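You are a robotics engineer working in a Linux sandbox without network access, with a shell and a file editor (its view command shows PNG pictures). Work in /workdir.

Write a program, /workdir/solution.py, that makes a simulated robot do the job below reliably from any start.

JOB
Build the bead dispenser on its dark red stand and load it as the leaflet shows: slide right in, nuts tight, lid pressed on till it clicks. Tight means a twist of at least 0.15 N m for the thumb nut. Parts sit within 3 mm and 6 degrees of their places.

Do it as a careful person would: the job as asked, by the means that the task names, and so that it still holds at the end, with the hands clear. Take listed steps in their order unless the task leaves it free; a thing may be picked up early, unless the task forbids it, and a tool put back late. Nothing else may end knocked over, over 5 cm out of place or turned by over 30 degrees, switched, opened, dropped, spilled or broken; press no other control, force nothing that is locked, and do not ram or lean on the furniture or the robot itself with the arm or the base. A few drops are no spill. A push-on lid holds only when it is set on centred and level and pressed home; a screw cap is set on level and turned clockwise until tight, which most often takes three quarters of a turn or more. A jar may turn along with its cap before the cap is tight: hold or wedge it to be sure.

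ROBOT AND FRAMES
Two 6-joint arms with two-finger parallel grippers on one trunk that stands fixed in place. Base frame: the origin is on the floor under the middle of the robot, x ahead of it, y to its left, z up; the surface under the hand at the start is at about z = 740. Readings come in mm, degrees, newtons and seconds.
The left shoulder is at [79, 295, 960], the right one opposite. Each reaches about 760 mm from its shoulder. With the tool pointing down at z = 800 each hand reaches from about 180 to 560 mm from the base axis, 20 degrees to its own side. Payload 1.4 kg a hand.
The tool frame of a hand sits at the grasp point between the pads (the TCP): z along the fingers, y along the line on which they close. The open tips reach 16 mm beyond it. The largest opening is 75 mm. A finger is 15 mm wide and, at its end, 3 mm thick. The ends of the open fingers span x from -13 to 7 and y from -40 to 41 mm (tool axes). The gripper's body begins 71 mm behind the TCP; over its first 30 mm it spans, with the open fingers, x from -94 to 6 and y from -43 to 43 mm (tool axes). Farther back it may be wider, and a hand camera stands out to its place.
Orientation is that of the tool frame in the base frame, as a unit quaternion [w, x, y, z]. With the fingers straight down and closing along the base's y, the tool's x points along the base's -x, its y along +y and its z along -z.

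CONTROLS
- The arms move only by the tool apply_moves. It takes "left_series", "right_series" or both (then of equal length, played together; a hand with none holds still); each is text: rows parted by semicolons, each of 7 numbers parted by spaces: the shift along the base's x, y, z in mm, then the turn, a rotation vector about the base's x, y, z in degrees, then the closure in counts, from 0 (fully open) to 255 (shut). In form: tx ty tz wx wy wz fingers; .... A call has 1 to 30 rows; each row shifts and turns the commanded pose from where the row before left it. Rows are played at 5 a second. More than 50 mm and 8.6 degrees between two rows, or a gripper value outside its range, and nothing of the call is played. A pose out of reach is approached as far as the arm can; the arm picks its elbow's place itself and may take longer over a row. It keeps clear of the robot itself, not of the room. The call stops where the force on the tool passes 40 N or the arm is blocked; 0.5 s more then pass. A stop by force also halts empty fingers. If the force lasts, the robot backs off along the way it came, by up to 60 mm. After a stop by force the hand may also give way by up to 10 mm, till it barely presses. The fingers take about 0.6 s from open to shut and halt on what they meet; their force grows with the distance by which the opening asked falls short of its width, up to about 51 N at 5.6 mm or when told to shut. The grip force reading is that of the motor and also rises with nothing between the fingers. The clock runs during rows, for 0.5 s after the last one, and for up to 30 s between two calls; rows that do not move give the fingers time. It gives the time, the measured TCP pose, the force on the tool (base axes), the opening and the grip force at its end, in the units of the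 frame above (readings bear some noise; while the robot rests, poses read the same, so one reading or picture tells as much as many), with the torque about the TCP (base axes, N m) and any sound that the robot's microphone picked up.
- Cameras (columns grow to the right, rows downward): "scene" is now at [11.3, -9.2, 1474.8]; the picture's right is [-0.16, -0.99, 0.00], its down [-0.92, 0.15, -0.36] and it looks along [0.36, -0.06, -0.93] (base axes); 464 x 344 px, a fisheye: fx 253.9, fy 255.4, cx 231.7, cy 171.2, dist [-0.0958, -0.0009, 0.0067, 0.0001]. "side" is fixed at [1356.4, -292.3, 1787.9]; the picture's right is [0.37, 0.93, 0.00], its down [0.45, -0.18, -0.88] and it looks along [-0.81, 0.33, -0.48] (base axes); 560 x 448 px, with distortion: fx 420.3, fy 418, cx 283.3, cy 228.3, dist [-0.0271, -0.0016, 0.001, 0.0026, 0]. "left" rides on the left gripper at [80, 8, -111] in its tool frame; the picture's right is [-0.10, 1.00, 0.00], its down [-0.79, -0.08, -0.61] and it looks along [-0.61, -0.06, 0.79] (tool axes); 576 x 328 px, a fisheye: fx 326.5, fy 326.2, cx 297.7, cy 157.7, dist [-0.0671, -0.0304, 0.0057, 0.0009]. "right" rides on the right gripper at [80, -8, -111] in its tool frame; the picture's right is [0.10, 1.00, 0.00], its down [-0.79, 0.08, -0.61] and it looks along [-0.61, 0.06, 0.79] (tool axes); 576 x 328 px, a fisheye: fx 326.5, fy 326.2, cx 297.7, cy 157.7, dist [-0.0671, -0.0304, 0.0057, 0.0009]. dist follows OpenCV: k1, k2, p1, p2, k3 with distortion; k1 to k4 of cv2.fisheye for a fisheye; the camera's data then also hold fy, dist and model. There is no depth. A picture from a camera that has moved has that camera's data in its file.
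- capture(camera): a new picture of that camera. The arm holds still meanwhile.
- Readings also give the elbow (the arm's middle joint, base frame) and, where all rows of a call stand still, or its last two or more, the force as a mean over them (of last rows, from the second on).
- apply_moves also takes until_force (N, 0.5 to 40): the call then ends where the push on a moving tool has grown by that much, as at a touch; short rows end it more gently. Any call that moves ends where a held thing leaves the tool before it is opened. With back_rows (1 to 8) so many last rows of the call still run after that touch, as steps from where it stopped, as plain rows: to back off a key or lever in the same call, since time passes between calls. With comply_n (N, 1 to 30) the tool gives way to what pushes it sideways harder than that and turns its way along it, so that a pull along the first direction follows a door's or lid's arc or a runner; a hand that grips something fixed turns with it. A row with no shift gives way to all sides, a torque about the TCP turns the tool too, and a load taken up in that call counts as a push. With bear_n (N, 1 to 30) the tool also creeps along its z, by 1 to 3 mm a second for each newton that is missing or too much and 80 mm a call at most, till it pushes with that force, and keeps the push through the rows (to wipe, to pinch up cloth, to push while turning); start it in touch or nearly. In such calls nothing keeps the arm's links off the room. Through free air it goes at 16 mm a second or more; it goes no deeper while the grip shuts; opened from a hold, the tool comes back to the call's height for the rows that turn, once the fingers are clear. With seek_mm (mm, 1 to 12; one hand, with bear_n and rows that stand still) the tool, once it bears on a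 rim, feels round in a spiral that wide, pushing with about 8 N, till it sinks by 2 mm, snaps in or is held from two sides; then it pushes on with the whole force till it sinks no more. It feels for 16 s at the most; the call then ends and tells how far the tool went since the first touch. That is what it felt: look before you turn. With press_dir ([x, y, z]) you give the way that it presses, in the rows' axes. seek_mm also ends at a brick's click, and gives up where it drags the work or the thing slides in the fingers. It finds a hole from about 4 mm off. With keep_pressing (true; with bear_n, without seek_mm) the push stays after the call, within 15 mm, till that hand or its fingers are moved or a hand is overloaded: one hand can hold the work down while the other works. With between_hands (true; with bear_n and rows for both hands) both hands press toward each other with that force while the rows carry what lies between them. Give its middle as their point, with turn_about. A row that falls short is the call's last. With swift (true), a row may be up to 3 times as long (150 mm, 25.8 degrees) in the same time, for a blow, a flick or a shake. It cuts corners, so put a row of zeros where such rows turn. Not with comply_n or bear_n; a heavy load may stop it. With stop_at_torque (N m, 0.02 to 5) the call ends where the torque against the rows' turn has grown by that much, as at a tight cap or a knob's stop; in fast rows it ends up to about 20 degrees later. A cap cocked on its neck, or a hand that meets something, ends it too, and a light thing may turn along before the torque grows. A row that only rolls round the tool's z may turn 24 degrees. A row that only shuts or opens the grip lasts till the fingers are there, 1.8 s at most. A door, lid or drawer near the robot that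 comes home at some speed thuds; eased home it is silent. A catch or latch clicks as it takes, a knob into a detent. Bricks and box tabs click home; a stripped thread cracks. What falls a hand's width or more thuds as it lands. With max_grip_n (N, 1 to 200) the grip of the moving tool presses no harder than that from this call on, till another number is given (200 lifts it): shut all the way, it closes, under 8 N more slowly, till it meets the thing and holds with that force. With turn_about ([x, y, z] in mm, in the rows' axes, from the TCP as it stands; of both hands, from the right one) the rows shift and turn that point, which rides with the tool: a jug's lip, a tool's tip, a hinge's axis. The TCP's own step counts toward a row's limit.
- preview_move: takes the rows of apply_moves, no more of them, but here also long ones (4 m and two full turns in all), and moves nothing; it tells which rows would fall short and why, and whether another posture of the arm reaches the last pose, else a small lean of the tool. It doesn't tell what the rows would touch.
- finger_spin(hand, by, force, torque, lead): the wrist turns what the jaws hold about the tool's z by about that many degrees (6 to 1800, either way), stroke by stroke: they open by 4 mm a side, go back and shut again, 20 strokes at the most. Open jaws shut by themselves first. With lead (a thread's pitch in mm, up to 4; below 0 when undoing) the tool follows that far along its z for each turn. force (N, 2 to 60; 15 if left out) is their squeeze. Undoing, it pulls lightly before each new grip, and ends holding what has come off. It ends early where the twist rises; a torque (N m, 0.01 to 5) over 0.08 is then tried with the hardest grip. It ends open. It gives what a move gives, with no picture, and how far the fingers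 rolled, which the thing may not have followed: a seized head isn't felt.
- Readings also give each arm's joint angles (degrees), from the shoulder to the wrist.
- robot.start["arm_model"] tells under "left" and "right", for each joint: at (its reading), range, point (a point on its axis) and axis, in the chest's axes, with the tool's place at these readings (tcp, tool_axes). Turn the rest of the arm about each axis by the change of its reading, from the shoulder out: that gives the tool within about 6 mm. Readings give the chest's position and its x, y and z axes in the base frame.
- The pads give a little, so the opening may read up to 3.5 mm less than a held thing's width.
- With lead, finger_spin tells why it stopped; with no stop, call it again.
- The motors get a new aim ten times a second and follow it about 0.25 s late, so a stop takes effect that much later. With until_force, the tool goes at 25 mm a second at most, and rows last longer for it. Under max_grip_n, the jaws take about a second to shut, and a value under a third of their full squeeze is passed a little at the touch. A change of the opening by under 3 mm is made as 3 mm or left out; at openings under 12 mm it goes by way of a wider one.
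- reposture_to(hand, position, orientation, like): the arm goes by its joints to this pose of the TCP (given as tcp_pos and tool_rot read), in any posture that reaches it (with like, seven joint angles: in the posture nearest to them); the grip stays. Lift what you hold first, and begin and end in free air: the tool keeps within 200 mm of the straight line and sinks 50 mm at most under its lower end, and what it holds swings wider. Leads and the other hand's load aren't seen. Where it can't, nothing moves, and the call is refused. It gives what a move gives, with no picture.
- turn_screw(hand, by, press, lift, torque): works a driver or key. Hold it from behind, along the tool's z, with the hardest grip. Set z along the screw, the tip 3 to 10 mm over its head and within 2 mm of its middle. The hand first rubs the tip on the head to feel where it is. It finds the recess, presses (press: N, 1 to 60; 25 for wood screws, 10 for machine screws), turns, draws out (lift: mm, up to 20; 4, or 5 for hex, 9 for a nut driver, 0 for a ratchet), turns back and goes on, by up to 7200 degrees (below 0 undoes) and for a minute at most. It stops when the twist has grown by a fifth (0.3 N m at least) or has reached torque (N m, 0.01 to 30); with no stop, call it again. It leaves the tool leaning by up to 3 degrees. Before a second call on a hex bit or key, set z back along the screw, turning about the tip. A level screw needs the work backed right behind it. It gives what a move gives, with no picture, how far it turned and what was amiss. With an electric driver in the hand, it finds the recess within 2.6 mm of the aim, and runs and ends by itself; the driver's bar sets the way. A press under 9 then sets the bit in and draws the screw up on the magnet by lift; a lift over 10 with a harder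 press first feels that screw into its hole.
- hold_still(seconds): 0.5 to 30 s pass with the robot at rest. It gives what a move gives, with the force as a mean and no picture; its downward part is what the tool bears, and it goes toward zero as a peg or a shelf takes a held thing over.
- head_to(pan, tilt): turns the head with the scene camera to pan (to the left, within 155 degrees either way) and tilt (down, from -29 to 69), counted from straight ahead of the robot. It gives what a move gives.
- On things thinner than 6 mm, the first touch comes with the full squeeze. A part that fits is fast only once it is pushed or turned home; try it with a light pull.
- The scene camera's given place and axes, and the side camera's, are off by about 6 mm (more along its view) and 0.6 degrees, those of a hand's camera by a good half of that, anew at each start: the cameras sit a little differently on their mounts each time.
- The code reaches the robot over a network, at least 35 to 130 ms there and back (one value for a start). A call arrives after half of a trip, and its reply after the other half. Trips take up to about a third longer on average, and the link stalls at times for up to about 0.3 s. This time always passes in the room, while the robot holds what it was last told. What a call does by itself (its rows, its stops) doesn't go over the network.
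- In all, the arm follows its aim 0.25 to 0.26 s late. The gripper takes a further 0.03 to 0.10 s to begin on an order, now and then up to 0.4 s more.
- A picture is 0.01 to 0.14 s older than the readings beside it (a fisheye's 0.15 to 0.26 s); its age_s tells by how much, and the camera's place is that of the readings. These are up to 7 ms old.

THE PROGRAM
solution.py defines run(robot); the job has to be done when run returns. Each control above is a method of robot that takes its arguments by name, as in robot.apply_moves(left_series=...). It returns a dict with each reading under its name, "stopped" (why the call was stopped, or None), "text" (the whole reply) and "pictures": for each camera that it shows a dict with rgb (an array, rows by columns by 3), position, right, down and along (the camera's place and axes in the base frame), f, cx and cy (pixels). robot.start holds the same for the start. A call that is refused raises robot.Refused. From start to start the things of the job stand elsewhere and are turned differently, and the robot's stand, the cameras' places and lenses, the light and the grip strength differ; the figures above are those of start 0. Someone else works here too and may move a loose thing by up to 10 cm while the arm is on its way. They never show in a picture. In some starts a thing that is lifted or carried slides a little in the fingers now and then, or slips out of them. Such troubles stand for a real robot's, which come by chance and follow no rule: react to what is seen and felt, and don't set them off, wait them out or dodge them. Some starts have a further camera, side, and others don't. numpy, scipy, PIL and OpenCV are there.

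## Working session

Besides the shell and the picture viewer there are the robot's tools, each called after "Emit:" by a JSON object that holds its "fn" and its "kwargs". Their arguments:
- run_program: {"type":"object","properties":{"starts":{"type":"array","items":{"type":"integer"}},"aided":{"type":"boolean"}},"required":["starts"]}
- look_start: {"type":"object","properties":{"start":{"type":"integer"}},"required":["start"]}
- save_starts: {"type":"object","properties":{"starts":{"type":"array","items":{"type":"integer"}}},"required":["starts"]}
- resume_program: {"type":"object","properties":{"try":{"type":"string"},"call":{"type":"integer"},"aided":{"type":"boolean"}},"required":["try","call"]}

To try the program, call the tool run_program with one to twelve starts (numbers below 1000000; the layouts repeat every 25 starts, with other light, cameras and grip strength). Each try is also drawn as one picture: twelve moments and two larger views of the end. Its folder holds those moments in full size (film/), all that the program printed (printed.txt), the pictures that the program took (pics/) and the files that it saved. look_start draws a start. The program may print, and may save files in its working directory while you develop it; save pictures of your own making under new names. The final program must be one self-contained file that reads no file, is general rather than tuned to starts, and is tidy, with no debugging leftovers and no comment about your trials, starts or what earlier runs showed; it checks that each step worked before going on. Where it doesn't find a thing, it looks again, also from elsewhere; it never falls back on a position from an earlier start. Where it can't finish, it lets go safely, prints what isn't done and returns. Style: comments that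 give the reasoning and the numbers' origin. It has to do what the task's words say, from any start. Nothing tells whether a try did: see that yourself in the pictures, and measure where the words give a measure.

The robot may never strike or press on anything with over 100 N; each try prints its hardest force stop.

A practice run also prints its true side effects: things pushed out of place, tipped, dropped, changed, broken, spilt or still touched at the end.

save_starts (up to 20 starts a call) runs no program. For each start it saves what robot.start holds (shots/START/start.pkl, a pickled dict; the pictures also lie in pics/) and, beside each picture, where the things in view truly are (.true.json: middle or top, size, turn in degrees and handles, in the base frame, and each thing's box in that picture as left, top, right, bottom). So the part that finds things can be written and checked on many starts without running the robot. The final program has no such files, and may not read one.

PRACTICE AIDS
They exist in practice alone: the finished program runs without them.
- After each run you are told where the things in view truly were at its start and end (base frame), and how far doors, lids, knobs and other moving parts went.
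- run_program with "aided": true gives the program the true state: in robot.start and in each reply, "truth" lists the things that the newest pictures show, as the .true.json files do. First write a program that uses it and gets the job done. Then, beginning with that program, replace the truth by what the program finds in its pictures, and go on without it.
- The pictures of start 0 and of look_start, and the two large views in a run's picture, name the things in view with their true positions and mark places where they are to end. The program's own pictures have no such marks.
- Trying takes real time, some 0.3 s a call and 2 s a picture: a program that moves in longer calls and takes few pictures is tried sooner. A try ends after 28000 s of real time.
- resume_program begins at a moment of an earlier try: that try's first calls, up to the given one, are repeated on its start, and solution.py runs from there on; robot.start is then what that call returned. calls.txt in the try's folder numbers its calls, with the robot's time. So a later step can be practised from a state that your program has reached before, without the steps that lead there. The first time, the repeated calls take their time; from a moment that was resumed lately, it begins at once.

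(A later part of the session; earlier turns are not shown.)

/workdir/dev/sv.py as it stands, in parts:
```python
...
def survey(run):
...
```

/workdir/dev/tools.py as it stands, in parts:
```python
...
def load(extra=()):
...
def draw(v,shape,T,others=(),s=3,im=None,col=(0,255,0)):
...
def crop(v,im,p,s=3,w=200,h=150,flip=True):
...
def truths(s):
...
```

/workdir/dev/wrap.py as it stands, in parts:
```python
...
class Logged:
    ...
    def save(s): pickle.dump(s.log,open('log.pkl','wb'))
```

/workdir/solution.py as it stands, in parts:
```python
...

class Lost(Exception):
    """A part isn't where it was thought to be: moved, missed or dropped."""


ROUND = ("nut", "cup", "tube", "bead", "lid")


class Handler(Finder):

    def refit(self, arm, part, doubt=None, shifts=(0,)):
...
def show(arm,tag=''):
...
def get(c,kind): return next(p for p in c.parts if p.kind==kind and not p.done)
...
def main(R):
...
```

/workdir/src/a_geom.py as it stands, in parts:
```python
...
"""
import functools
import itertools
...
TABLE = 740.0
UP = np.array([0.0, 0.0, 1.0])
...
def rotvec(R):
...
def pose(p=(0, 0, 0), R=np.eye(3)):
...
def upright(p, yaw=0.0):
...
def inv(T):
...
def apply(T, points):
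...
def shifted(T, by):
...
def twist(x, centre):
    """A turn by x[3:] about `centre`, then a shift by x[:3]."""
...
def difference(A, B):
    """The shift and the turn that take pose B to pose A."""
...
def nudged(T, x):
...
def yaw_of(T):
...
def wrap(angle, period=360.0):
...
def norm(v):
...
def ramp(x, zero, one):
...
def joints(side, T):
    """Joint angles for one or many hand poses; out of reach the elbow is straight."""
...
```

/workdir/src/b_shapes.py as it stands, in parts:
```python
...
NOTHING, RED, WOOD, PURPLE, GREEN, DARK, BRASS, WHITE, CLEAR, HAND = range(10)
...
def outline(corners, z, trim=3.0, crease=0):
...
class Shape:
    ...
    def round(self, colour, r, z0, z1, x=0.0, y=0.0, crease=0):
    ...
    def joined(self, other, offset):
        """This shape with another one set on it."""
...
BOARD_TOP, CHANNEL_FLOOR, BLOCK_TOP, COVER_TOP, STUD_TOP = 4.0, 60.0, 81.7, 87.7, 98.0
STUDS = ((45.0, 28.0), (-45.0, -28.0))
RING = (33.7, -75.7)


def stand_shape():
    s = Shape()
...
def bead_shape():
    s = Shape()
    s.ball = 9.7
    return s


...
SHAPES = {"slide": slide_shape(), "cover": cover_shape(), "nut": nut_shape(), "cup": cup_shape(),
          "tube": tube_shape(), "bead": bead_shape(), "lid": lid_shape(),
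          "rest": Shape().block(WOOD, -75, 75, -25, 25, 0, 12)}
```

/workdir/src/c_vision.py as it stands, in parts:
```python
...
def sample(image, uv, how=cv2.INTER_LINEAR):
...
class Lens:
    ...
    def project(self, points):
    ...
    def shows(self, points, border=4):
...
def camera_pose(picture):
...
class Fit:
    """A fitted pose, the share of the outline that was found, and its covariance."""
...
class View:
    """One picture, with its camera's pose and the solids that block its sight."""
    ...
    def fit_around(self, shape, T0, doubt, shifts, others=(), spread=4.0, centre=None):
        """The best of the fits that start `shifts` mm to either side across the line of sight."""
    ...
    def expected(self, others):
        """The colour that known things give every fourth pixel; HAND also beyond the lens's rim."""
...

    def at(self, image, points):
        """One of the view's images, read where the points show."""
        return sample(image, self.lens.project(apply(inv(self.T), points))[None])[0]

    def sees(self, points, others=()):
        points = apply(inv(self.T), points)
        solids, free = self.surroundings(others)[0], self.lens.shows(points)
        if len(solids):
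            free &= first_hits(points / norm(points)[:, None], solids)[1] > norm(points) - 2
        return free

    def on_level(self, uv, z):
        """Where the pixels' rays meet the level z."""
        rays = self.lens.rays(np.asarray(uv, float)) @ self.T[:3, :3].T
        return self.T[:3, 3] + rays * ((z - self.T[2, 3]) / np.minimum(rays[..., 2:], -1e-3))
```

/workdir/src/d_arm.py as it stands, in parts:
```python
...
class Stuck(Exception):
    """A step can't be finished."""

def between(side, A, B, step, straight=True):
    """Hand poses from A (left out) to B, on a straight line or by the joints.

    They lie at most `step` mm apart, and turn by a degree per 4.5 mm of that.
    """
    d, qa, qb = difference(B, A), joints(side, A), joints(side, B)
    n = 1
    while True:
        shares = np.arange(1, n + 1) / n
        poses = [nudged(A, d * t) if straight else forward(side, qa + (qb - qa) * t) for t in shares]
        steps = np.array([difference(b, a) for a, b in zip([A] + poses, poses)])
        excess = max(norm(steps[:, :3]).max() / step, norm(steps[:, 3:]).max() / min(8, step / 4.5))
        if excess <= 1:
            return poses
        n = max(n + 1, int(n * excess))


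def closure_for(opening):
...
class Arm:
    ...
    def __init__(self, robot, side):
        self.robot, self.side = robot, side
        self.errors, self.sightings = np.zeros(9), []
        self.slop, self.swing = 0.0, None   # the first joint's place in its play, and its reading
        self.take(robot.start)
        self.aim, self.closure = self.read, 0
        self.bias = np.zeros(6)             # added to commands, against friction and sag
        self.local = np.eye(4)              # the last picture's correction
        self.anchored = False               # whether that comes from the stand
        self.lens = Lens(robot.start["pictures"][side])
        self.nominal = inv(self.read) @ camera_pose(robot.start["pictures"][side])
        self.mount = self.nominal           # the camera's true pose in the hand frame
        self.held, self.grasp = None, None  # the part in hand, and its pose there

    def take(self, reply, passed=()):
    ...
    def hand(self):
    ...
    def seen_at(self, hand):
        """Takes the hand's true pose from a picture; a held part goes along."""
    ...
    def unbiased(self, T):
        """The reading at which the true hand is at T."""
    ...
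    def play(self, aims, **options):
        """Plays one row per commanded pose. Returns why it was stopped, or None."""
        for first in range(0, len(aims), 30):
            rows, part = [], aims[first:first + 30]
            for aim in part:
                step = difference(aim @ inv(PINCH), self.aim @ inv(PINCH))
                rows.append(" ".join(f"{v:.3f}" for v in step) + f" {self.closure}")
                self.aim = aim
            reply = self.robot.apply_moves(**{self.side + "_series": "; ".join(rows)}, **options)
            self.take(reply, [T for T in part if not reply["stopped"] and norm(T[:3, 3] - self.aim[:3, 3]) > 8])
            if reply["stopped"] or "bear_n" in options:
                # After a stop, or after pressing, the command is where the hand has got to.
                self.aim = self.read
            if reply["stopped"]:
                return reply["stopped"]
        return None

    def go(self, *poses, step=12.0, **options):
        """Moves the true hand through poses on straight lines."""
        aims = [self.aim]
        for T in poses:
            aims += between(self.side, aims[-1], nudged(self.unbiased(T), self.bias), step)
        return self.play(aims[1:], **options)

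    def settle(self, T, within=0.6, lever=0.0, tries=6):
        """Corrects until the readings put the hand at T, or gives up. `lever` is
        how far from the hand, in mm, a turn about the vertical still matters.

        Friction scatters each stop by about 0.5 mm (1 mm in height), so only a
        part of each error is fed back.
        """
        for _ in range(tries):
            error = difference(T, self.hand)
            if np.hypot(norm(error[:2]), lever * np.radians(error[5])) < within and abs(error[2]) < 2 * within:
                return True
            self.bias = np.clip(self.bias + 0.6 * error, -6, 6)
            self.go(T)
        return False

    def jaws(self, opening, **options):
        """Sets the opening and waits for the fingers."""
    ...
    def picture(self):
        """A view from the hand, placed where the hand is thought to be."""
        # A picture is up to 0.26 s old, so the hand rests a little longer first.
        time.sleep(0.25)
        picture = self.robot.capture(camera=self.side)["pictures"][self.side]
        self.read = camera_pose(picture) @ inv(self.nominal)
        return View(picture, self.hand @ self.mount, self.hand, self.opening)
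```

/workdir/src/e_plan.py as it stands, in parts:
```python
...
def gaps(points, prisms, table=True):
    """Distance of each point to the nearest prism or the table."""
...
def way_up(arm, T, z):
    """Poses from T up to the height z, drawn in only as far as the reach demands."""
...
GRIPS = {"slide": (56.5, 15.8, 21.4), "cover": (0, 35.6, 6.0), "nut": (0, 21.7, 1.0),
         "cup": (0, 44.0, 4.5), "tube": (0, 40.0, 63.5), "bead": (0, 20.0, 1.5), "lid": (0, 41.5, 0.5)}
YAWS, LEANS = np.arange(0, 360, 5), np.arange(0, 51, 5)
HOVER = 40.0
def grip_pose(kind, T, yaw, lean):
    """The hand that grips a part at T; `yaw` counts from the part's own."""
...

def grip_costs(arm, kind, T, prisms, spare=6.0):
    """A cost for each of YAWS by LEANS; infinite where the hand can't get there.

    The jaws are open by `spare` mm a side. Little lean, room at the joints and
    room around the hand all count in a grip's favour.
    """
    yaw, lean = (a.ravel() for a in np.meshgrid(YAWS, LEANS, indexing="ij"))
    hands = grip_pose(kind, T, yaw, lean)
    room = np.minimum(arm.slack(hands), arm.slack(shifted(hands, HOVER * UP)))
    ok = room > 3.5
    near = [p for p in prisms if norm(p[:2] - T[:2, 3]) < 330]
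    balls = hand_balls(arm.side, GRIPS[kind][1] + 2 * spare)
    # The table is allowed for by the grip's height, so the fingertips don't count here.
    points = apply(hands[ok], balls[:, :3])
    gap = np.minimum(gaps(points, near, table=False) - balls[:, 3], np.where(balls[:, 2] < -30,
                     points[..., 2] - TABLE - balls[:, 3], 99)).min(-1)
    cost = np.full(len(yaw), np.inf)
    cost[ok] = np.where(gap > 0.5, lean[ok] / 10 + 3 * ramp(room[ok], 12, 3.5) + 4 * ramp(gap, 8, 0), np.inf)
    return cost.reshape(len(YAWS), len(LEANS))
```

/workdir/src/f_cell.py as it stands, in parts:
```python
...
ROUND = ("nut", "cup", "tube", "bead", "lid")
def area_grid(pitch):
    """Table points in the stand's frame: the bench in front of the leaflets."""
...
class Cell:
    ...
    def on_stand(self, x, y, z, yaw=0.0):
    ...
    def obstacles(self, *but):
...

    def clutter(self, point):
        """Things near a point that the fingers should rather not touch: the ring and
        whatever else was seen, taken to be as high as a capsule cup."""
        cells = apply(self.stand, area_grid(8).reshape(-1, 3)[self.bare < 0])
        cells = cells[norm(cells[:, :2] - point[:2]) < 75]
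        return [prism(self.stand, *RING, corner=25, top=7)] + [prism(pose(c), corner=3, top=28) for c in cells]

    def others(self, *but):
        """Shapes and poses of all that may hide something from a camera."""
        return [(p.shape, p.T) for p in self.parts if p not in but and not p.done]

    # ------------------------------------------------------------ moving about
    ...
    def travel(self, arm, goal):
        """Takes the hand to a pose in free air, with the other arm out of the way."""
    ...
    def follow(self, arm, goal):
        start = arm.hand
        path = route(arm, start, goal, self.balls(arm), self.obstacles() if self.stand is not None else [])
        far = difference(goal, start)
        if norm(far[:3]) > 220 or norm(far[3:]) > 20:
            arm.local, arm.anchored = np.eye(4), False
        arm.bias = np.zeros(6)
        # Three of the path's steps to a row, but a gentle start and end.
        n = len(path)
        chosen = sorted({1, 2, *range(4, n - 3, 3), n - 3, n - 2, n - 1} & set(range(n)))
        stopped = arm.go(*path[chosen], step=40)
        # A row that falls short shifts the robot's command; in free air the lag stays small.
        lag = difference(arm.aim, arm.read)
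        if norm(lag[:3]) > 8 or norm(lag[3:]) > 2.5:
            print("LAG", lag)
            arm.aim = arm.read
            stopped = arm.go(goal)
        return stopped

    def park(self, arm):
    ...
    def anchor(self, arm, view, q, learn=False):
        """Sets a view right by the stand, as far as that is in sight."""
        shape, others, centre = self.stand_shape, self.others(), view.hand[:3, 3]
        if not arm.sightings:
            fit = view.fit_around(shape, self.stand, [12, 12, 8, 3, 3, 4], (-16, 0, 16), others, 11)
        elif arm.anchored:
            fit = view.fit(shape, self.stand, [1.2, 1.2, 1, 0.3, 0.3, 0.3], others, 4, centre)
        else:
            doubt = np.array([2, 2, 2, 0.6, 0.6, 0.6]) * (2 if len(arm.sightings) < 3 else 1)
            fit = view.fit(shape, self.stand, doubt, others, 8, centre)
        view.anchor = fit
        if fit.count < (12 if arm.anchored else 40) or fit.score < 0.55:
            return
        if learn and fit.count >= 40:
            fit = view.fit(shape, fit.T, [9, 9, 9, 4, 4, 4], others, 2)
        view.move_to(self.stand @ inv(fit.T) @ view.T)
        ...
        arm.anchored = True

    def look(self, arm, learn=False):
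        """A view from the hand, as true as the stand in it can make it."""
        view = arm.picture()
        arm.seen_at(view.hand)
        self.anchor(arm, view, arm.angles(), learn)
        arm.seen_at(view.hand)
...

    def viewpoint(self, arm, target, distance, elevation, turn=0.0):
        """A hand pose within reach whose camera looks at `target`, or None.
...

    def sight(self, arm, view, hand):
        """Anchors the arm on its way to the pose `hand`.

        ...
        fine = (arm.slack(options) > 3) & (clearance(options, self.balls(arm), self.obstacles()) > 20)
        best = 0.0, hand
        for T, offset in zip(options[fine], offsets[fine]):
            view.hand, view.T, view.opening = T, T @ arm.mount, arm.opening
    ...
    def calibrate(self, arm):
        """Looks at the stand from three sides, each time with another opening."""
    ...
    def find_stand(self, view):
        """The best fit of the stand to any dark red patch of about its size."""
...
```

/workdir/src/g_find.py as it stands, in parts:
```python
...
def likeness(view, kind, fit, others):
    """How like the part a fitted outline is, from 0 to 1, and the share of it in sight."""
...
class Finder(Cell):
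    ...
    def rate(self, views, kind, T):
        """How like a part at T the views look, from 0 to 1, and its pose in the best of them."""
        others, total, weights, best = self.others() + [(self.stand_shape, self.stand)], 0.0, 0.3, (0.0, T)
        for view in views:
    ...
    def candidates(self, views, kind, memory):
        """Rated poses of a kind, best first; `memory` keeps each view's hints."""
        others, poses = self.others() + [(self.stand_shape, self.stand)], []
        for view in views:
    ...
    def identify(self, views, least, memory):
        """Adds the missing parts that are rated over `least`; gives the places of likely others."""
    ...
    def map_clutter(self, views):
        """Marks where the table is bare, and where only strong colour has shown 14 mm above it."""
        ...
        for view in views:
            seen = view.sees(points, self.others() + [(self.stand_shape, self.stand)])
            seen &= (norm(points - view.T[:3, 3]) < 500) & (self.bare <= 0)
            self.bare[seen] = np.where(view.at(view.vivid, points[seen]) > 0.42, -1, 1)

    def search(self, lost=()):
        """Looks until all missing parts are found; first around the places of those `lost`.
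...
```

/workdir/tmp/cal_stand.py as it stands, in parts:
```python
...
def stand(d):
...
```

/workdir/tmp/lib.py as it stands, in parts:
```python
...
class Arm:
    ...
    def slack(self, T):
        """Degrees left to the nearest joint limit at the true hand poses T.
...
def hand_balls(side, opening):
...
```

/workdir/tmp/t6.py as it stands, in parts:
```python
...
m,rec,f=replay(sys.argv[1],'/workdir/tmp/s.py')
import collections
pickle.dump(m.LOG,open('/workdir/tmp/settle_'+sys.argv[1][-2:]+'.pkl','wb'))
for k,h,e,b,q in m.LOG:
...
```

```bash
cd /workdir && python3 - <<'E'
def sub(p,*pairs):
    s=open(p).read()
    for a,b in pairs:
        assert s.count(a)==1,(p,a,s.count(a))
        s=s.replace(a,b)
    open(p,'w').write(s)
sub('src/g_find.py',('''            seen = view.sees(points, self.others() + [(self.stand_shape, self.stand)])
            seen &= (norm(points - view.T[:3, 3]) < 500) & (self.bare <= 0)
            self.bare[seen] = np.where(view.at(view.vivid, points[seen]) > 0.42, -1, 1)
''','''            free = cv2.erode(np.float32(view.expected(self.others()) == NOTHING), np.ones((4, 4)))
            local = apply(inv(view.T), points)
            seen = (view.at(free, points, 4) > 0.5) & view.lens.shows(local) & (norm(local) < 500) & (self.bare <= 0)
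            self.bare[seen] = np.where(view.at(view.vivid, points)[seen] > 0.42, -1, 1)
'''),
('self.others() + [(self.stand_shape, self.stand)], 0.0','self.others(), 0.0'),
('self.others() + [(self.stand_shape, self.stand)], []','self.others(), []'))
sub('src/c_vision.py',('''    def at(self, image, points):
        """One of the view's images, read where the points show."""
        return sample(image, self.lens.project(apply(inv(self.T), points))[None])[0]
''','''    def at(self, image, points, shrunk=1):
        """One of the view's images, read where the points show."""
        return sample(image, self.lens.project(apply(inv(self.T), points))[None] / shrunk)[0]
'''))
s=open('src/c_vision.py').read(); i=s.index('    def sees(self'); j=s.index('    def on_level'); open('src/c_vision.py','w').write(s[:i]+s[j:])
sub('src/d_arm.py',
('''def between(''','''class Lost(Exception):
    """A part isn't where it was thought to be: moved, missed or dropped."""

    def __init__(self, part, why):
        super().__init__(f"{part.kind}: {why}")
        self.part = part


def between('''),
('''        self.held, self.grasp = None, None  # the part in hand, and its pose there
''','''        self.held = None                    # the part in hand
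        self.grasp = np.eye(4)              # its pose there
        self.view = None                    # the last view from this hand
'''),
('''                self.aim = self.read
            if reply["stopped"]:
''','''                self.aim = self.read
            if self.held and self.opening < GRIPS[self.held.kind][1] - 7:
                raise Lost(self.unhand(), "it slipped out of the fingers")
            if reply["stopped"]:
'''),
('''    def go(self, *poses, step=12.0, **options):''','''    def unhand(self):
        """Notes that the hand is empty, and gives the part that it held."""
        part, part.T = self.held, self.hand @ self.grasp
        self.held, self.grasp, self.bias = None, np.eye(4), np.zeros(6)
        return part

    def go(self, *poses, step=12.0, **options):'''),
('''            aims += between(self.side, aims[-1], nudged(self.unbiased(T), self.bias), step)
''','''            aim = nudged(self.unbiased(T) @ self.grasp, self.bias) @ inv(self.grasp)
            aims += between(self.side, aims[-1], aim, step)
'''),
('''        """Corrects until the readings put the hand at T, or gives up. `lever` is
        how far from the hand, in mm, a turn about the vertical still matters.
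''','''        """Corrects until the readings put the hand at T, or gives up. Errors are
        taken at the held part, if any; `lever` is how far from there, in mm, a
        turn about the vertical still matters.
'''),
('error = difference(T, self.hand)','error = difference(T @ self.grasp, self.hand @ self.grasp)'),
('''        return View(picture, self.hand @ self.mount, self.hand, self.opening)''','''        self.view = View(picture, self.hand @ self.mount, self.hand, self.opening)
        self.seen_at(self.hand)
        return self.view'''),
('''            if self.held and self.opening <''','''            if self.held and ("left the tool" in (reply["stopped"] or "") or self.opening <'''),
('''GRIPS[self.held.kind][1] - 7:''','''GRIPS[self.held.kind][1] - 7):'''),
)
sub('src/e_plan.py',
('"bead": (0, 20.0, 1.5)','"bead": (0, 20.0, 2.5)'),
('def grip_costs(arm, kind, T, prisms, spare=6.0):','def grip_costs(arm, kind, T, prisms, clutter=(), spare=7.0):'),
('''    cost[ok] = np.where(gap > 0.5, lean[ok] / 10 + 3 * ramp(room[ok], 12, 3.5) + 4 * ramp(gap, 8, 0), np.inf)
''','''    low = balls[:, 2] > -35
    loose = (gaps(points[:, low], clutter, table=False) - balls[low, 3]).min(-1)
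    cost[ok] = np.where(gap > 0.5, lean[ok] / 10 + 3 * ramp(room[ok], 12, 3.5) + 4 * ramp(gap, 8, 0)
                        + 4 * ramp(loose, 5, -3), np.inf)
'''))
sub('src/f_cell.py',
('''        """Shapes and poses of all that may hide something from a camera."""
        return [(p.shape, p.T) for p in self.parts if p not in but and not p.done]
''','''        """Shapes and poses of all that may hide something from a camera, the stand first."""
        return [(self.stand_shape, self.stand)] + [(p.shape, p.T) for p in self.parts if p not in but and p.shape]
'''),
('''            print("LAG", lag)
''','''            print("LAG", lag)  # DEV
'''),
('shape, others, centre = self.stand_shape, self.others(), view.hand[:3, 3]','shape, others, centre = self.stand_shape, self.others()[1:], view.hand[:3, 3]'),
('''        view.anchor = fit
        if fit.count < (12 if arm.anchored else 40) or fit.score < 0.55:
''','''        view.anchor = fit  # DEV
        if fit.count < (12 if arm.anchored else 40) or fit.score < (0.4 if arm.anchored and fit.count > 50 else 0.55):
'''),
('''        view = arm.picture()
        arm.seen_at(view.hand)
''','''        view = arm.picture()
'''),
('def sight(self, arm, view, hand):','def sight(self, arm, hand):'),
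('''        best = 0.0, hand
''','''        best, view = (0.0, hand), arm.view
'''),
)
E
cat > src/h_handle.py <<'E'


# ---------------------------------------------------------- picking and placing

Plan = collections.namedtuple("Plan", "cost arm yaw lean goal", defaults=(np.inf, None, 0, 0, None))

# Squeeze in N: gentle on the thin cup and the beads, else all that the fingers
# have, since the slide hangs 56 mm off its knob and the lid has to be pressed.
SQUEEZE = {"cup": 25, "bead": 25}


def cheapest(take, put, turns):
    """Least cost, and the indices of turn, yaw and lean, of one grip that serves
    two places, where the part is turned by one of `turns` steps of YAWS."""
    total = np.array([take + np.roll(put, -turn, 0) for turn in turns])
    return total.min(), *np.unravel_index(total.argmin(), total.shape)


class Handler(Finder):

    def __init__(self, robot):
        super().__init__(robot)
        self.failures = []      # kind and hand yaw of each grip that went wrong

    def costs(self, arm, part, T, spare):
        return grip_costs(arm, part.kind, T, self.obstacles(part), self.clutter(T[:3, 3]), spare)

    def take_costs(self, arm, part):
        """What each grip costs where the part lies; one that failed is tried from another side."""
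        cost = self.costs(arm, part, part.T, 7)
        for kind, yaw in self.failures:
            if kind == part.kind:
                cost += 3 * ramp(np.abs(wrap(yaw_of(part.T) + YAWS - yaw)), 50, 10)[:, None]
        return cost

    def plan(self, part, goals):
        """The cheapest way to take a part to one of the poses `goals` in one grip."""
        best = Plan()
        for arm in self.arms.values():
            take = self.take_costs(arm, part)
            for goal in goals if np.isfinite(take).any() else ():
                put = self.costs(arm, part, goal, 4)
                cost, k, i, j = cheapest(take, put, range(len(YAWS)) if part.kind in ROUND else [0])
                plan = Plan(cost, arm, YAWS[i], LEANS[j], goal @ upright([0, 0, 0], YAWS[k]))
                if part.kind == "bead":
                    # A ball may be picked up with one lean and let go with another.
                    (i, j), (k, m) = (np.unravel_index(c.argmin(), c.shape) for c in (take, put))
                    turn = grip_pose("bead", goal, YAWS[k], LEANS[m]) @ inv(grip_pose("bead", np.eye(4), YAWS[i], LEANS[j]))
                    plan = Plan(take.min() + put.min(), arm, YAWS[i], LEANS[j],
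                                twist(np.r_[0, 0, 0, rotvec(turn[:3, :3])], apply(goal, BEAD * UP)) @ pose(goal[:3, 3]))
                best = min(best, plan, key=lambda p: p.cost)
        return best

    def free_spots(self, part):
        """Places for a part's grip point on bare table, with the room around each."""
        grid = area_grid(8)
        points = apply(self.stand, grid.reshape(-1, 3))
        room = 8 * cv2.distanceTransform(np.uint8(self.bare >= 0).reshape(grid.shape[:2]), cv2.DIST_L2, 3).ravel()
        room = np.minimum(room, gaps(points + UP, self.obstacles(part), table=False))
        # The bench's front edge is 360 mm from the stand; nothing is put within 100 mm of it.
        room[(self.bare <= 0) | (grid[..., 1].ravel() < -260) | (points[:, 0] < 200)] = 0
        merit = np.minimum(room, 90) - 0.15 * np.abs(points[:, 1]) - 0.15 * np.abs(points[:, 0] - 380)
        merit[room < 35] = -np.inf
        for _ in range(10):
            if np.isfinite(merit.max()):
                yield points[merit.argmax()]
                merit[norm(points - points[merit.argmax()]) < 70] = -np.inf

    def plan_aside(self, part, goals):
        """The way to a free spot on the table from which one of `goals` can be reached."""
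        best, prisms, steps = Plan(), self.obstacles(part), np.arange(len(YAWS))
        takes = {arm: self.take_costs(arm, part) for arm in self.arms.values()}
        puts = {arm: np.min([self.costs(arm, part, goal, 4) for goal in goals], 0) for arm in self.arms.values()}
        for spot in self.free_spots(part):
            poses = upright(spot, YAWS) @ pose([-GRIPS[part.kind][0], 0, 0])
            here = {arm: grip_costs(arm, part.kind, poses[0], prisms) for arm in self.arms.values()}
            onward = np.min([[cheapest(puts[arm], here[arm], [k])[0] for k in steps] for arm in here], 0)
            if part.kind in ROUND:
                onward[:] = onward.min()
            balls = part.balls()
            room = (gaps(apply(poses, balls[:, :3]), prisms + self.clutter(spot, 170), table=False) - balls[:, 3]).min(1)
            onward += np.where(room > 10, 2 * ramp(room, 40, 10), np.inf)
            for arm, k in itertools.product(here, steps):
                cost, _, i, j = cheapest(takes[arm], here[arm], [k])
                best = min(best, Plan(cost + onward[k], arm, YAWS[i], LEANS[j], poses[k]), key=lambda p: p.cost)
        return best

    # ------------------------------------------------------------------ picking

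    def refit(self, arm, part, doubt=None, shifts=(0,)):
        """Fits a resting part in a new picture; `doubt` is the last fit's covariance.

        The stand isn't used here. That way the pictures taken on the way down
        share one frame, and together they tell how far off the part is.
        """
        view, others = arm.picture(), self.others(part)
        turn = 0.01 if part.kind in ROUND else 5
        if doubt is None:
            doubt = np.diag(np.square([5, 5, 4 if part.kind == "bead" else 1.5, 0.4, 0.4, turn]))
        doubt = doubt + np.diag(np.square([0.4, 0.4, 0.3, 0.1, 0.1, turn / 50]))
        fit = view.fit_around(part.shape, part.T, doubt, shifts, others, 8 if len(shifts) > 1 else 5.5)
        like = likeness(view, part.kind, fit, others)[0]
        print("  refit", round(fit.score, 2), round(like, 2), fit.count, difference(fit.T, part.T))  # DEV
        if like < 0.25 or fit.score < 0.35 or fit.count < 15:
            return None
        part.T = fit.T
        return fit.cov

    def take(self, part, plan):
        """Grips a resting part, lifts it and measures how it sits in the hand."""
        arm, (x, width, _) = plan.arm, GRIPS[part.kind]
        print("TAKE", part.kind, arm.side, round(plan.cost, 1), plan.lean, plan.yaw, part.T[:3, 3])  # DEV

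        def grip(above):
            return shifted(grip_pose(part.kind, upright(part.T[:3, 3], yaw_of(part.T)), plan.yaw, plan.lean), above * UP)

        def missed(why):
            self.failures.append((part.kind, yaw_of(part.T) + plan.yaw))
            arm.jaws(width + 14)
            arm.go(grip(HOVER))
            return Lost(part, why)

        arm.closure, rest = closure_for(width + 14), part.T[2, 3]
        for _ in range(3):
            self.travel(arm, grip(HOVER))
            before = part.T
            doubt = self.refit(arm, part, None, (-9, 0, 9))
            if doubt is None:
                raise missed("it isn't where it was")
            if norm(difference(part.T, before)[:3]) < 6:
                break
            part.T = upright([*part.T[:2, 3], rest], yaw_of(part.T))
        arm.go(grip(15))
        nearer = self.refit(arm, part, doubt)
        arm.go(grip(0))
        arm.settle(grip(0), 0.8, tries=3)
        self.refit(arm, part, doubt if nearer is None else nearer)
        arm.jaws(0, max_grip_n=SQUEEZE.get(part.kind, 200))
        print("  closed", arm.opening, difference(arm.hand, grip(0))[:3])  # DEV
        # The pads give, so the opening reads up to 3.5 mm short.
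        if not -4.5 < arm.opening - width < 2:
            raise missed("the fingers didn't close on it")
        grasp = inv(arm.hand) @ part.T
        arm.held, arm.grasp = part, shifted(grasp, [0, -apply(grasp, [x, 0, 0])[1], 0])
        arm.go(shifted(arm.hand, HOVER * UP))
        self.check_grasp(arm, self.look(arm))

    def check_grasp(self, arm, view):
        """Fits the held part in the picture and updates its pose in the hand.

        The fingers hide its flanks, so its size tells little about its distance;
        that stays as it was measured on the table, unless it has slid.
        """
        part, centre = arm.held, view.hand[:3, 3]
        others, along = self.others(part), (centre - view.T[:3, 3]) / norm(centre - view.T[:3, 3])
        tilt, turn = (0.01 if part.kind == "bead" else 1.5), (0.01 if part.kind in ROUND else 2)
        doubt = np.diag(np.square([1.5, 1.5, 1.5, tilt, tilt, turn]))
        doubt[:3, :3] -= (1.5 ** 2 - 0.15 ** 2) * np.outer(along, along)
        fit = view.fit(part.shape, part.T, doubt, others, 5.5, centre)
        if fit.score < 0.4:
            wide = view.fit_around(part.shape, part.T, [3, 3, 3, 3 * tilt, 3 * tilt, 2 * turn], (-8, -4, 0, 4, 8), others, 8, centre)
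            print("   WIDE", round(fit.score, 2), round(wide.score, 2), difference(wide.T, part.T))  # DEV
            fit = wide if wide.score > fit.score + 0.15 else fit
        print("   held", round(fit.score, 2), fit.count, difference(fit.T, part.T), "anchor", round(view.anchor.score, 2), view.anchor.count)  # DEV
        if fit.score > 0.3 and fit.count >= 15:
            part.T, arm.grasp = fit.T, inv(view.hand) @ fit.T

    def fetch(self, kind, goals):
        """Picks up a part so that it can go to one of `goals`; gives the arm and that goal."""
        for _ in range(4):
            loose = [p for p in self.parts if p.kind == kind and not p.done]
            for planner in (self.plan, self.plan_aside):
                plan, part = min(((planner(p, goals), p) for p in loose), key=lambda option: option[0].cost)
                if plan.arm:
                    break
            else:
                raise Stuck(f"no hand can take the {kind}")
            if planner == self.plan:
                self.take(part, plan)
                return plan.arm, plan.goal
            self.set_aside(part, plan)
        raise Stuck(f"no hand can take the {kind} to its place")

    # ------------------------------------------------------------------ placing

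    def carry(self, arm, T, step=6.0, **options):
        """Moves the held part straight to T; gives how far from there it got."""
        arm.go(T @ inv(arm.grasp), step=step, **options)
        return difference(arm.hand @ arm.grasp, T)

    def let_go(self, arm):
        """Opens by 4 mm a side and rises clear of the part."""
        part = arm.unhand()
        arm.jaws(GRIPS[part.kind][1] + 8)
        arm.go(way_up(arm, arm.hand, arm.hand[2, 3] + HOVER)[-1])

    def set_down(self, arm, T):
        self.travel(arm, shifted(T, HOVER * UP) @ inv(arm.grasp))
        self.check_grasp(arm, self.look(arm))
        # A descending hand stops 1 to 2 mm short, and the table's height is known to 2 mm.
        self.carry(arm, shifted(T, -3 * UP))
        part = arm.held
        self.let_go(arm)
        part.T = upright([*part.T[:2, 3], T[2, 3]], yaw_of(part.T) if part.kind not in ROUND else 0)

    def set_aside(self, part, plan):
        print("ASIDE", plan.goal[:3, 3])  # DEV
        self.take(part, plan)
        self.set_down(plan.arm, plan.goal)

    def bring(self, arm, T):
        """Takes the held part to 10 mm above T, and anchors the arm on the way."""
        self.sight(arm, shifted(T, 10 * UP) @ inv(arm.grasp))
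        self.check_grasp(arm, arm.view)
        self.follow(arm, shifted(T, 10 * UP) @ inv(arm.grasp))

    def line_up(self, arm, T, lever=0.0):
        """Holds the part at T, as truly as the pictures can tell."""
        for attempt in range(4):
            self.check_grasp(arm, self.look(arm))
            error = difference(arm.held.T, T)
            print("  line", error, self.true_error(arm.held))  # DEV
            if attempt and norm(error[:2]) + lever * np.radians(abs(error[5])) < 0.7 and abs(error[2]) < 2:
                return
            arm.go(T @ inv(arm.grasp))
            arm.settle(T @ inv(arm.grasp), 0.5, lever)
E
cat > src/i_job.py <<'E'


# -------------------------------------------------------------------- the job

class Job(Handler):

    def prepare(self):
        """Finds the stand, calibrates both arms on it and finds the parts."""
        for arm in self.arms.values():
            self.park(arm)
        best = Fit(None)
        for pan, tilt in ((0, 55), (-30, 55), (30, 55), (0, 42), (-50, 45), (50, 45)):
            self.robot.head_to(pan=pan, tilt=tilt)
            time.sleep(0.3)
            picture = self.robot.capture(camera="scene")["pictures"]["scene"]
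            best = max(best, self.find_stand(View(picture, camera_pose(picture))), key=lambda fit: fit.score)
            print("stand", best.score, None if best.T is None else (best.T[:3, 3], yaw_of(best.T)))  # DEV
            if best.score > 0.6:
                break
        if best.score < 0.3:
            raise Stuck("can't find the stand")
        self.stand = upright([*best.T[:2, 3], TABLE], yaw_of(best.T))
        for arm in self.arms.values():
            if not any(self.calibrate(arm) for _ in range(2)):
                raise Stuck(f"the {arm.side} camera can't make out the stand")
            print(arm.side, "mount", difference(arm.mount, arm.nominal), "off", arm.errors)  # DEV
        self.search()

    def clear_place(self, kind, goal):
        """Sets aside what lies in a part's place, such as a bead in the ring."""
        for part in [p for p in self.parts if not p.done and p.kind not in (kind, "rest")]:
            if part.T[2, 3] > goal[2, 3] - 10 and norm(part.T[:2, 3] - goal[:2, 3]) < (GRIPS[kind][1] + GRIPS[part.kind][1]) / 2 + 6:
                plan = self.plan_aside(part, [self.on_stand(0, 0, TUBE_TOP)])
                if not plan.arm:
                    raise Stuck(f"the {part.kind} is in the way")
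                self.set_aside(part, plan)

    def insert(self, arm, goal, entry, depth, lever=0.0):
        """Gets the held part past the rim that it meets `entry` mm above its place.

        It is lined up and sent `depth` mm farther. The arm gives by 1 mm for 2 N,
        so if it lands on the rim it just stays there. It is then circled a
        little, and if that doesn't help, lifted and tried again next to that spot;
        first along the line of sight, where the pictures tell least.
        """
        ahead = arm.hand[:3, 1]
        ahead, across = np.cross(UP, ahead), ahead * [1, 1, 0]
        self.bring(arm, shifted(goal, (entry + 4) * UP))
        for a, b in ((0, 0), (0, 0), (1, 0), (-1, 0), (0, 1), (0, -1), (2, 0), (-2, 0), (1, 1), (-1, -1), (1, -1), (-1, 1)):
            ahead, across = np.cross(UP, arm.hand[:3, 1]), arm.hand[:3, 1] * [1, 1, 0]
            aim = shifted(goal, 1.5 * (a * ahead + b * across))
            self.line_up(arm, shifted(aim, (entry + 4) * UP), lever)
            low = shifted(aim, (entry - depth) * UP)
            for circled in (False, True):
                if circled:
                    turns = np.arange(1, 15) * np.pi / 3.5
                    arm.go(*[nudged(low, [r * np.cos(t), r * np.sin(t), 0, 0, 0, (lever > 0) * np.sin(1.5 * t)]) @ inv(arm.grasp)
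                             for r, t in zip(np.linspace(1, 2.5, 14), turns)])
                error = self.carry(arm, low)
                self.check_grasp(arm, self.look(arm))
                height = (apply(arm.held.T, arm.held.balls()[:, :3] * [1, 1, 0])[:, 2].max() if lever else arm.held.T[2, 3]) - goal[2, 3]
                print("  peck", a, b, circled, "in by", round(entry - height, 1), error, arm.reply[arm.side + "_force"], self.true_error(arm.held))  # DEV
                if height < entry - 2.7:
                    return
            self.carry(arm, shifted(aim, (entry + 5) * UP))
        raise Stuck(f"the {arm.held.kind} doesn't go in")

    def leave(self, arm, place):
        """Lets go, and checks that the part stays in its place."""
        part = arm.held
        self.let_go(arm)
        turn = 0.01 if part.kind in ROUND else 2
        for attempt in range(3):
            if attempt:
                self.look_at(arm, place[:3, 3], attempt)
            view = self.look(arm)
            fit = view.fit(part.shape, place, [2, 2, 1, 2, 2, turn], self.others(part), 5.5)
            error = difference(fit.T, place)
            part.T = fit.T  # DEV
            print("  left", round(fit.score, 2), fit.count, error, self.true_error(part))  # DEV
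            if fit.score > 0.35 and fit.count >= 15 and norm(error[:3]) < 2.5 and norm(error[3:]) < 4.5:
                part.T, part.done = place, True
                return part
        fit = view.fit_around(part.shape, place, [6, 6, 6, 8, 8, 3 * turn], (-8, 0, 8), self.others(part), 8)
        if fit.score < 0.5:
            raise Lost(part, "it didn't stay in its place")
        part.T = fit.T
        return None

    def look_at(self, arm, point, attempt):
        """Takes the hand to where it sees a point, each attempt from another side."""
        turn = (0, 35, -35)[attempt % 3]
        spots = (self.viewpoint(arm, point, d, e, turn * share) for share in (1, 0.5, 0)
                 for d, e in ((230, 50), (280, 42), (340, 35), (420, 30)))
        spot = next((T for T in spots if T is not None), None)
        if spot is not None:
            self.travel(arm, spot)

    def merge(self, part):
        """From now on a fitted part counts toward the stand's outline."""
        self.stand_shape = self.stand_shape.joined(part.shape, apply(inv(self.stand), part.T[:3, 3]))
        part.shape = None

    def fit_slide(self):
        # It is lowered in 5 mm short of the channel's end, and pushed 5 mm past it.
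        arm, goal = self.fetch("slide", [self.on_stand(SLIDE_HOME + 5, 0, CHANNEL_FLOOR)])
        self.insert(arm, goal, BLOCK_TOP - CHANNEL_FLOOR, 7, lever=60)
        self.carry(arm, goal)
        for x in (-5, -2.5):
            self.carry(arm, self.on_stand(SLIDE_HOME + x, 0, CHANNEL_FLOOR))
        part = self.leave(arm, self.on_stand(SLIDE_HOME, 0, CHANNEL_FLOOR))
        if part:
            self.merge(part)
        return part

    def fit_cover(self):
        arm, goal = self.fetch("cover", [self.on_stand(0, 0, BLOCK_TOP, yaw) for yaw in (0, 180)])
        self.insert(arm, goal, STUD_TOP - BLOCK_TOP, 7, lever=53)
        self.carry(arm, shifted(goal, -2 * UP))
        part = self.leave(arm, goal)
        if part:
            self.merge(part)
        return part

    def fit_nut(self, stud):
        """Sets a nut on a stud, where it sinks freely by 5 mm, and screws it down."""
        arm, goal = self.fetch("nut", [self.on_stand(*stud, COVER_TOP)])
        self.insert(arm, goal, STUD_TOP - COVER_TOP, 8)
        self.carry(arm, shifted(goal, NUT_STARTED * UP))
        part = self.leave(arm, shifted(goal, NUT_STARTED * UP))
        if part:
            part.T = self.on_stand(*stud, COVER_TOP)
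            self.tighten(part)
        return part

    def stroke_range(self, nut):
        """The arm and lean that can swing farthest about a nut, and the ends of that swing."""
        best = (-np.inf,)
        for arm in self.arms.values():
            cost = grip_costs(arm, "nut", nut.T, self.obstacles(nut), spare=5)
            for j, lean in enumerate(LEANS):
                free = np.tile(cost[:, j] - lean / 10 < 4, 2)
                for i, yaw in enumerate(YAWS):
                    n = np.argmin(np.r_[free[i:i + 25], False])
                    if n > 4 and n - lean / 8 > best[0]:
                        best = n - lean / 8, arm, lean, yaw, YAWS[i] + 5 * (n - 1)
        if len(best) == 1:
            raise Stuck("no hand can turn the nut")
        return best[1:]

    def tighten(self, nut):
        """Turns a nut clockwise, stroke by stroke, until three strokes running stall.

        The hand leans, so it swings about the stud instead of rolling its wrist.
        A stroke stalls at 0.35 N m beyond the joints' friction, over twice the
        0.15 N m asked. The thread takes about 5.5 turns.
        """
        arm, lean, low, high = self.stroke_range(nut)
        print("TIGHTEN", arm.side, lean, low, high)  # DEV

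        def at(yaw, above):
            return shifted(grip_pose("nut", nut.T, yaw, lean), above * UP)

        yaw, turned, stalls = (low + high) / 2, 0.0, 0
        arm.closure = closure_for(32)
        self.sight(arm, at(yaw, 35))
        for above in (30, 3):
            self.follow(arm, at(yaw, above)) if above > 10 else arm.go(at(yaw, above))
            self.look(arm)
        while stalls < 3 and turned < 10 * 360:
            arm.go(*[at(a, 2) for a in np.linspace(yaw, high, 8)], step=36)
            arm.jaws(0, max_grip_n=200)
            if arm.opening < 15:
                break
            stopped = arm.go(*[at(a, 1) for a in np.linspace(high, low, 8)], step=30, stop_at_torque=0.35)
            yaw = low + wrap(yaw_of(arm.hand @ inv(at(low, 0))))
            turned += max(high - yaw, 20)
            stalls = stalls + 1 if stopped and "torque" in stopped else 0
            print("  turn", round(high - yaw), round(turned / 360, 1), arm.opening, arm.reply[arm.side + "_ft_torque"], arm.reply[arm.side + "_force"], (stopped or "")[:60])  # DEV
            arm.jaws(32)
        arm.jaws(32)
        arm.go(at(yaw, HOVER))
        if stalls < 3:
            nut.done = False
            raise Lost(nut, "it didn't get tight")

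    def fit_cup(self):
        place = self.on_stand(*RING, BOARD_TOP)
        self.clear_place("cup", place)
        arm, goal = self.fetch("cup", [place])
        # On its way down it passes within a millimetre of the chute's lip, 26 mm up.
        outward = -0.8 * self.stand[:3, 1]
        self.bring(arm, shifted(goal, 30 * UP))
        self.line_up(arm, shifted(goal, 30 * UP + outward))
        self.carry(arm, shifted(goal, 9 * UP + outward))
        self.line_up(arm, shifted(goal, 8 * UP))
        self.carry(arm, shifted(goal, -3 * UP))
        return self.leave(arm, goal)

    def fit_tube(self):
        arm, goal = self.fetch("tube", [self.on_stand(0, 0, COVER_TOP)])
        self.insert(arm, goal, 14.6, 6.5)
        self.carry(arm, shifted(goal, -2 * UP))
        self.tube = self.leave(arm, goal)
        return self.tube

    def load_bead(self):
        arm, goal = self.fetch("bead", [self.on_stand(0, 0, TUBE_TOP + 2)])
        self.bring(arm, goal)
        self.line_up(arm, goal)
        part = arm.held
        self.let_go(arm)
        part.T, part.done, part.shape = self.on_stand(0, 0, CHANNEL_FLOOR), True, None
        return part

    def fit_lid(self):
        arm, goal = self.fetch("lid", [self.on_stand(0, 0, LID_HOME)])
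        self.bring(arm, shifted(goal, 10 * UP))
        self.line_up(arm, shifted(goal, 10 * UP))
        for depth in range(-3, 19, 3):
            error = self.carry(arm, shifted(goal, -depth * UP))
            print("  press", depth, error, arm.reply[arm.side + "_force"], [l for l in arm.reply["text"].split("\n") if "heard" in l])  # DEV
            if "snap" in arm.reply["text"]:
                break
            arm.bias[:2] -= 0.7 * error[:2]
        arm.bias[:] = 0
        self.carry(arm, goal)
        self.line_up(arm, goal)
        return self.leave(arm, goal)

    def attempt(self, step):
        """Repeats a step until it has worked; a lost part is searched for first."""
        for _ in range(6):
            try:
                if step():
                    return
            except Lost as trouble:
                print("Looking again for the", trouble)
                self.parts.remove(trouble.part)
                self.search([trouble.part.T[:3, 3]])
        raise Stuck("it went wrong six times")

    def withdraw(self):
        """Sets down what a hand still holds, and parks both hands."""
        for arm in self.arms.values():
            if arm.held:
                spot = next(self.free_spots(arm.held))
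                self.set_down(arm, upright(spot, yaw_of(arm.held.T)))
        for arm in self.arms.values():
            self.park(arm)


def run(robot):
    job = Job(robot)
    steps = [("slide", job.fit_slide), ("cover", job.fit_cover)]
    steps += [(f"nut {n}", functools.partial(job.fit_nut, stud)) for n, stud in enumerate(STUDS, 1)]
    steps += [("catch cup", job.fit_cup), ("tube", job.fit_tube)]
    steps += [(f"bead {n}", job.load_bead) for n in (1, 2, 3)] + [("lid", job.fit_lid)]
    try:
        job.prepare()
        while steps:
            print("STEP", steps[0][0], job.arms["left"].reply["clock"])  # DEV
            job.attempt(steps[0][1])
            steps.pop(0)
        print("Done: the dispenser is built and loaded.")
    except (Stuck, robot.Refused) as trouble:
        print(f"Stopped ({trouble}). Not done:", ", ".join(name for name, _ in steps))
    job.withdraw()
E
python3 - <<'E'
def sub(p,*pairs):
    s=open(p).read()
    for a,b in pairs:
        assert s.count(a)==1,(p,a,s.count(a))
        s=s.replace(a,b)
    open(p,'w').write(s)
sub('/workdir/src/a_geom.py',('import functools','import collections\nimport functools'))
sub('/workdir/src/b_shapes.py',('RING = (33.7, -75.7)\n','''RING = (33.7, -75.7)
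SLIDE_HOME, TUBE_TOP, LID_HOME = 17.0, COVER_TOP + 82, COVER_TOP + 76.2
NUT_STARTED, BEAD = 5.3, 9.7    # a nut's height where its thread starts; a bead's radius
'''),('s.ball = 9.7','s.ball = BEAD'))
sub('/workdir/src/f_cell.py',('def clutter(self, point):','def clutter(self, point, within=75):'),('< 75]','< within]'))
sub('/workdir/src/i_job.py',('''        ahead = arm.hand[:3, 1]
        ahead, across = np.cross(UP, ahead), ahead * [1, 1, 0]
''',''))
E
cat > dev/main.py <<'E'

KIND={'dispenser slide':'slide','dispenser cover':'cover','dispenser tube':'tube','catch cup':'cup','gumball bead':'bead','thumb nut':'nut','dispenser lid':'lid','bead rest':'rest'}
HH={'nut':7,'tube':41,'lid':6.5,'cup':9.3,'cover':10.4,'slide':18.5,'bead':9.7}
def _true_error(c,part):
    """believed minus true in the stand frame (needs the stand's true place from tmp/true_stands.json), then true tilt"""
    R=c.robot
    if not R.truth: return ''
    import json
    TS=json.load(open('/workdir/tmp/true_stands.json'))
    t=min(TS,key=lambda t:norm(np.subtract(t[:2],c.stand[:2,3])))
    if norm(np.subtract(t[:2],c.stand[:2,3]))>22: return ''
    S=upright([*t[:2],TABLE],t[2]); P=apply(inv(c.stand)@part.T,[0,0,HH[part.kind]])
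    L=[(P-apply(inv(S),t['centre']),t['tilt']) for t in R.truth if KIND.get(t['name'])==part.kind]
    if not L: return ''
    e,tilt=min(L,key=lambda e:norm(e[0])); return f'TRUE {e.round(1)} tilt {tilt}'
Handler.true_error=_true_error
_run=run
def run(robot):
    import contextlib,sys
    cv2.setNumThreads(1)
    R=Logged(robot)
    with open('out.txt','w',buffering=1) as f, contextlib.redirect_stdout(sys.stdout if type(robot).__name__=='Fake' else f):
        try: _run(R)
        except Exception: traceback.print_exc(file=sys.stdout)
        print('cpu',time.process_time())
    R.save()
E
echo '[[505,79.5,-90],[413.3,-371.7,-135],[505,129.5,-90],[505,181,-90],[555,129.5,-90]]' > tmp/true_stands.json
cat > build.sh <<'E'
#!/bin/bash
# ./build.sh -> final file (DEV lines stripped);  ./build.sh dev -> with the logging harness
cd /workdir
if [ "$1" = dev ]; then (echo 'import os; os.environ["OPENBLAS_NUM_THREADS"]="1"'; cat src/*.py dev/wrap.py dev/main.py) > solution.py
else cat src/*.py | grep -v '# DEV$' > solution.py; fi
python3 -m py_compile solution.py && wc -l solution.py
E
./build.sh dev
cat > tmp/t.py <<'E'
import sys; sys.path.insert(0,'/workdir/dev')
from sv import *
import types
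st=pickle.load(open('/workdir/shots/0/start.pkl','rb'))
for run in sorted(glob.glob('runs/012_*')):
    S,V,things=survey(run); c=Job(types.SimpleNamespace(start=st)); c.stand=S; c.identify(V,.4,{}); c.map_clutter(V); line=run[5:]+f' {len(c.parts)}'; t0=time.time()
    for kind,goals in [('slide',[c.on_stand(22,0,60)]),('cover',[c.on_stand(0,0,BLOCK_TOP,y) for y in (0,180)]),('nut',[c.on_stand(*STUDS[0],COVER_TOP)]),('cup',[c.on_stand(*RING,4)]),('tube',[c.on_stand(0,0,COVER_TOP)]),('bead',[c.on_stand(0,0,TUBE_TOP+2)]),('lid',[c.on_stand(0,0,LID_HOME)])]:
        for p in c.parts:
            if p.kind==kind:
                pl=c.plan(p,goals); tag=''
                if not pl.arm: pl=c.plan_aside(p,goals); tag='*'
                line+=f" {kind}{tag}:{pl.cost:.0f}{pl.arm.side[0] if pl.arm else '!!!'}{pl.lean}"
    print(line,round(time.time()-t0,1))
E
python3 tmp/t.py
```

```text
1896 solution.py
012_start0 11 slide:11l35 cover:2l0 nut:6l30 nut:6l30 cup:17l50 tube:9r45 bead:5l0 bead:5l0 bead:4l5 lid:8l40 0.3
012_start14 10 slide:6l25 cover:4l15 nut:6l25 nut:6l25 cup:14r45 tube:8r40 bead:7r0 bead:7r5 lid:9r40 0.2
012_start2 11 slide*:9l0 cover:9l45 nut:14l50 nut:9r45 cup:6r0 tube:10r45 bead:6r0 bead:5r0 bead:5r0 lid:10r45 0.4
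012_start3 11 slide:13l45 cover:7l30 nut:8r40 nut:8l40 cup:3r0 tube:9r45 bead:5r0 bead:7r0 bead:11l40 lid:9r45 0.2
012_start4 11 slide:12r50 cover:7r30 nut:10r45 nut:5r25 cup:3r0 tube:4r20 bead:4r0 bead:2r0 bead:2r0 lid:4r20 0.3
012_start5 11 slide*:1l0 cover:6l30 nut:9l45 nut:7r30 cup:2r0 tube:8l40 bead:7r0 bead:4r0 bead:4r0 lid:7r30 0.5
012_start8 11 slide:0l0 cover:0l0 nut:0l0 nut:0l0 cup:10l40 tube:5l20 bead:1l0 bead:2l0 bead:6l35 lid:2l0 0.2
012_start9 11 slide:11r50 cover*:inf!!!0 nut:1r0 nut:9r15 cup:2r0 tube:5r25 bead:3r0 bead:5r0 bead:5r0 lid:5r25 0.4
```

```bash
cd /workdir && cat > tmp/t.py <<'E'
import sys; sys.path.insert(0,'/workdir/dev')
from sv import *
import types
st=pickle.load(open('/workdir/shots/0/start.pkl','rb')); c=Job(types.SimpleNamespace(start=st))
print(open('runs/012_start9/out.txt').read()[:330])
# best reach slack for every part of every known layout
for s in range(20):
    for t in truths(s):
        k=KIND.get(t['name'])
        if k and k!='rest':
            T=upright([*t['centre'][:2],t['foot_top_z'][0]],t['yaw']); yaw,lean=(a.ravel() for a in np.meshgrid(YAWS,np.arange(0,61,5),indexing='ij')); H=grip_pose(k,T,yaw,lean); out=[]
            for a in c.arms.values():
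                b=hand_balls(a.side,40); P=apply(H,b[:,:3]); g=np.where(b[:,2]<-30,P[...,2]-TABLE-b[:,3],99).min(-1)
                r=np.minimum(a.slack(H),a.slack(shifted(H,40*UP))); r[g<.5]=-99; i=r.argmax(); out.append((round(r[i],1),a.side,lean[i],round(g[i]),joints(a.side,H[i]).round(),joints(a.side,shifted(H[i],40*UP)).round()[2]))
            o=max(out,key=lambda o:o[0])
            if o[0]<9: print(s,k,t['centre'],*o)
S,V,things=survey('runs/012_start14'); c.stand=S; print(c.identify(V,.4,{}),[(p.kind,p.T[:3,3]) for p in c.parts if p.kind in('bead','nut','tube')])
E
python3 tmp/t.py
```

```text
stand [ 560.31 -300.11  740.  ] -135.377753156926 0.7855390508155353
left True mount [ 3.16 -1.91 -4.1  -0.04 -0.04 -0.03] off [ 0.06  0.4  -0.13 -2.16  2.88 -3.2  -7.87 -1.84 -0.38]
right True mount [-0.8   1.3   5.98  0.01 -0.    0.11] off [-0.52  0.1   0.11  1.26 -1.02  0.35 10.    0.46 -0.05]
0 right [ 363.38 -299.22  888.67
9 cover [741.0, -208.0, 750.0] 4.1 right 50 10 [ 8. 80. 37. 13. 91.  1.] 36.0
[array([ 517.76, -158.87,  750.96])] [('bead', array([ 512.91, -109.13,  750.93])), ('bead', array([ 538.02, -303.07,  739.76])), ('nut', array([323.62, 130.13, 741.75])), ('nut', array([326.06, 220.11, 740.08])), ('tube', array([ 320.58, -258.3 ,  739.71]))]
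```

```bash
cd /workdir && cat > tmp/t.py <<'E'
import sys; sys.path.insert(0,'/workdir/dev')
from sv import *
import types
st=pickle.load(open('/workdir/shots/0/start.pkl','rb')); c=Job(types.SimpleNamespace(start=st))
S,V,things=survey('runs/012_start14'); c.stand=S; u=c.identify(V,.4,{})[0]; ims=[]
print([(p.kind,p.T[:3,3],yaw_of(p.T)) for p in c.parts if p.kind=='rest'])
T=pose(u)
for v in V:
    if v.lens.shows(apply(inv(v.T),u)):
        f=v.fit(SHAPES['bead'],T,[4,4,1,.2,.2,.01],c.others(),5.5); print(f.score,f.count,likeness(v,'bead',f,c.others()),f.T[:3,3],norm(u-v.T[:3,3]))
        im=draw(v,SHAPES['bead'],f.T,c.others(),3); im=draw(v,SHAPES['rest'],[p for p in c.parts if p.kind=='rest'][0].T,(),3,im,(255,0,0)); ims.append(crop(v,im,u,3,150,120))
grid(ims,6)
E
python3 tmp/t.py
```

```text
[('rest', array([ 516.84, -159.49,  739.4 ]), np.float64(-84.25325652033236))]
1.0 36 (np.float64(1.0), np.float64(1.0)) [ 519.92 -158.94  751.04] 401.1103170953955
1.0 36 (np.float64(1.0), np.float64(1.0)) [ 521.54 -162.36  751.49] 557.0186871876646
1.0 36 (np.float64(1.0), np.float64(1.0)) [ 517.84 -158.76  750.74] 293.7715130925468
0.0 0 (np.float32(0.0), np.float64(0.0)) [ 517.76 -158.87  750.96] 357.674347288177
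1.0 36 (np.float64(1.0), np.float64(1.0)) [ 518.86 -160.15  750.81] 293.79520122992506
```

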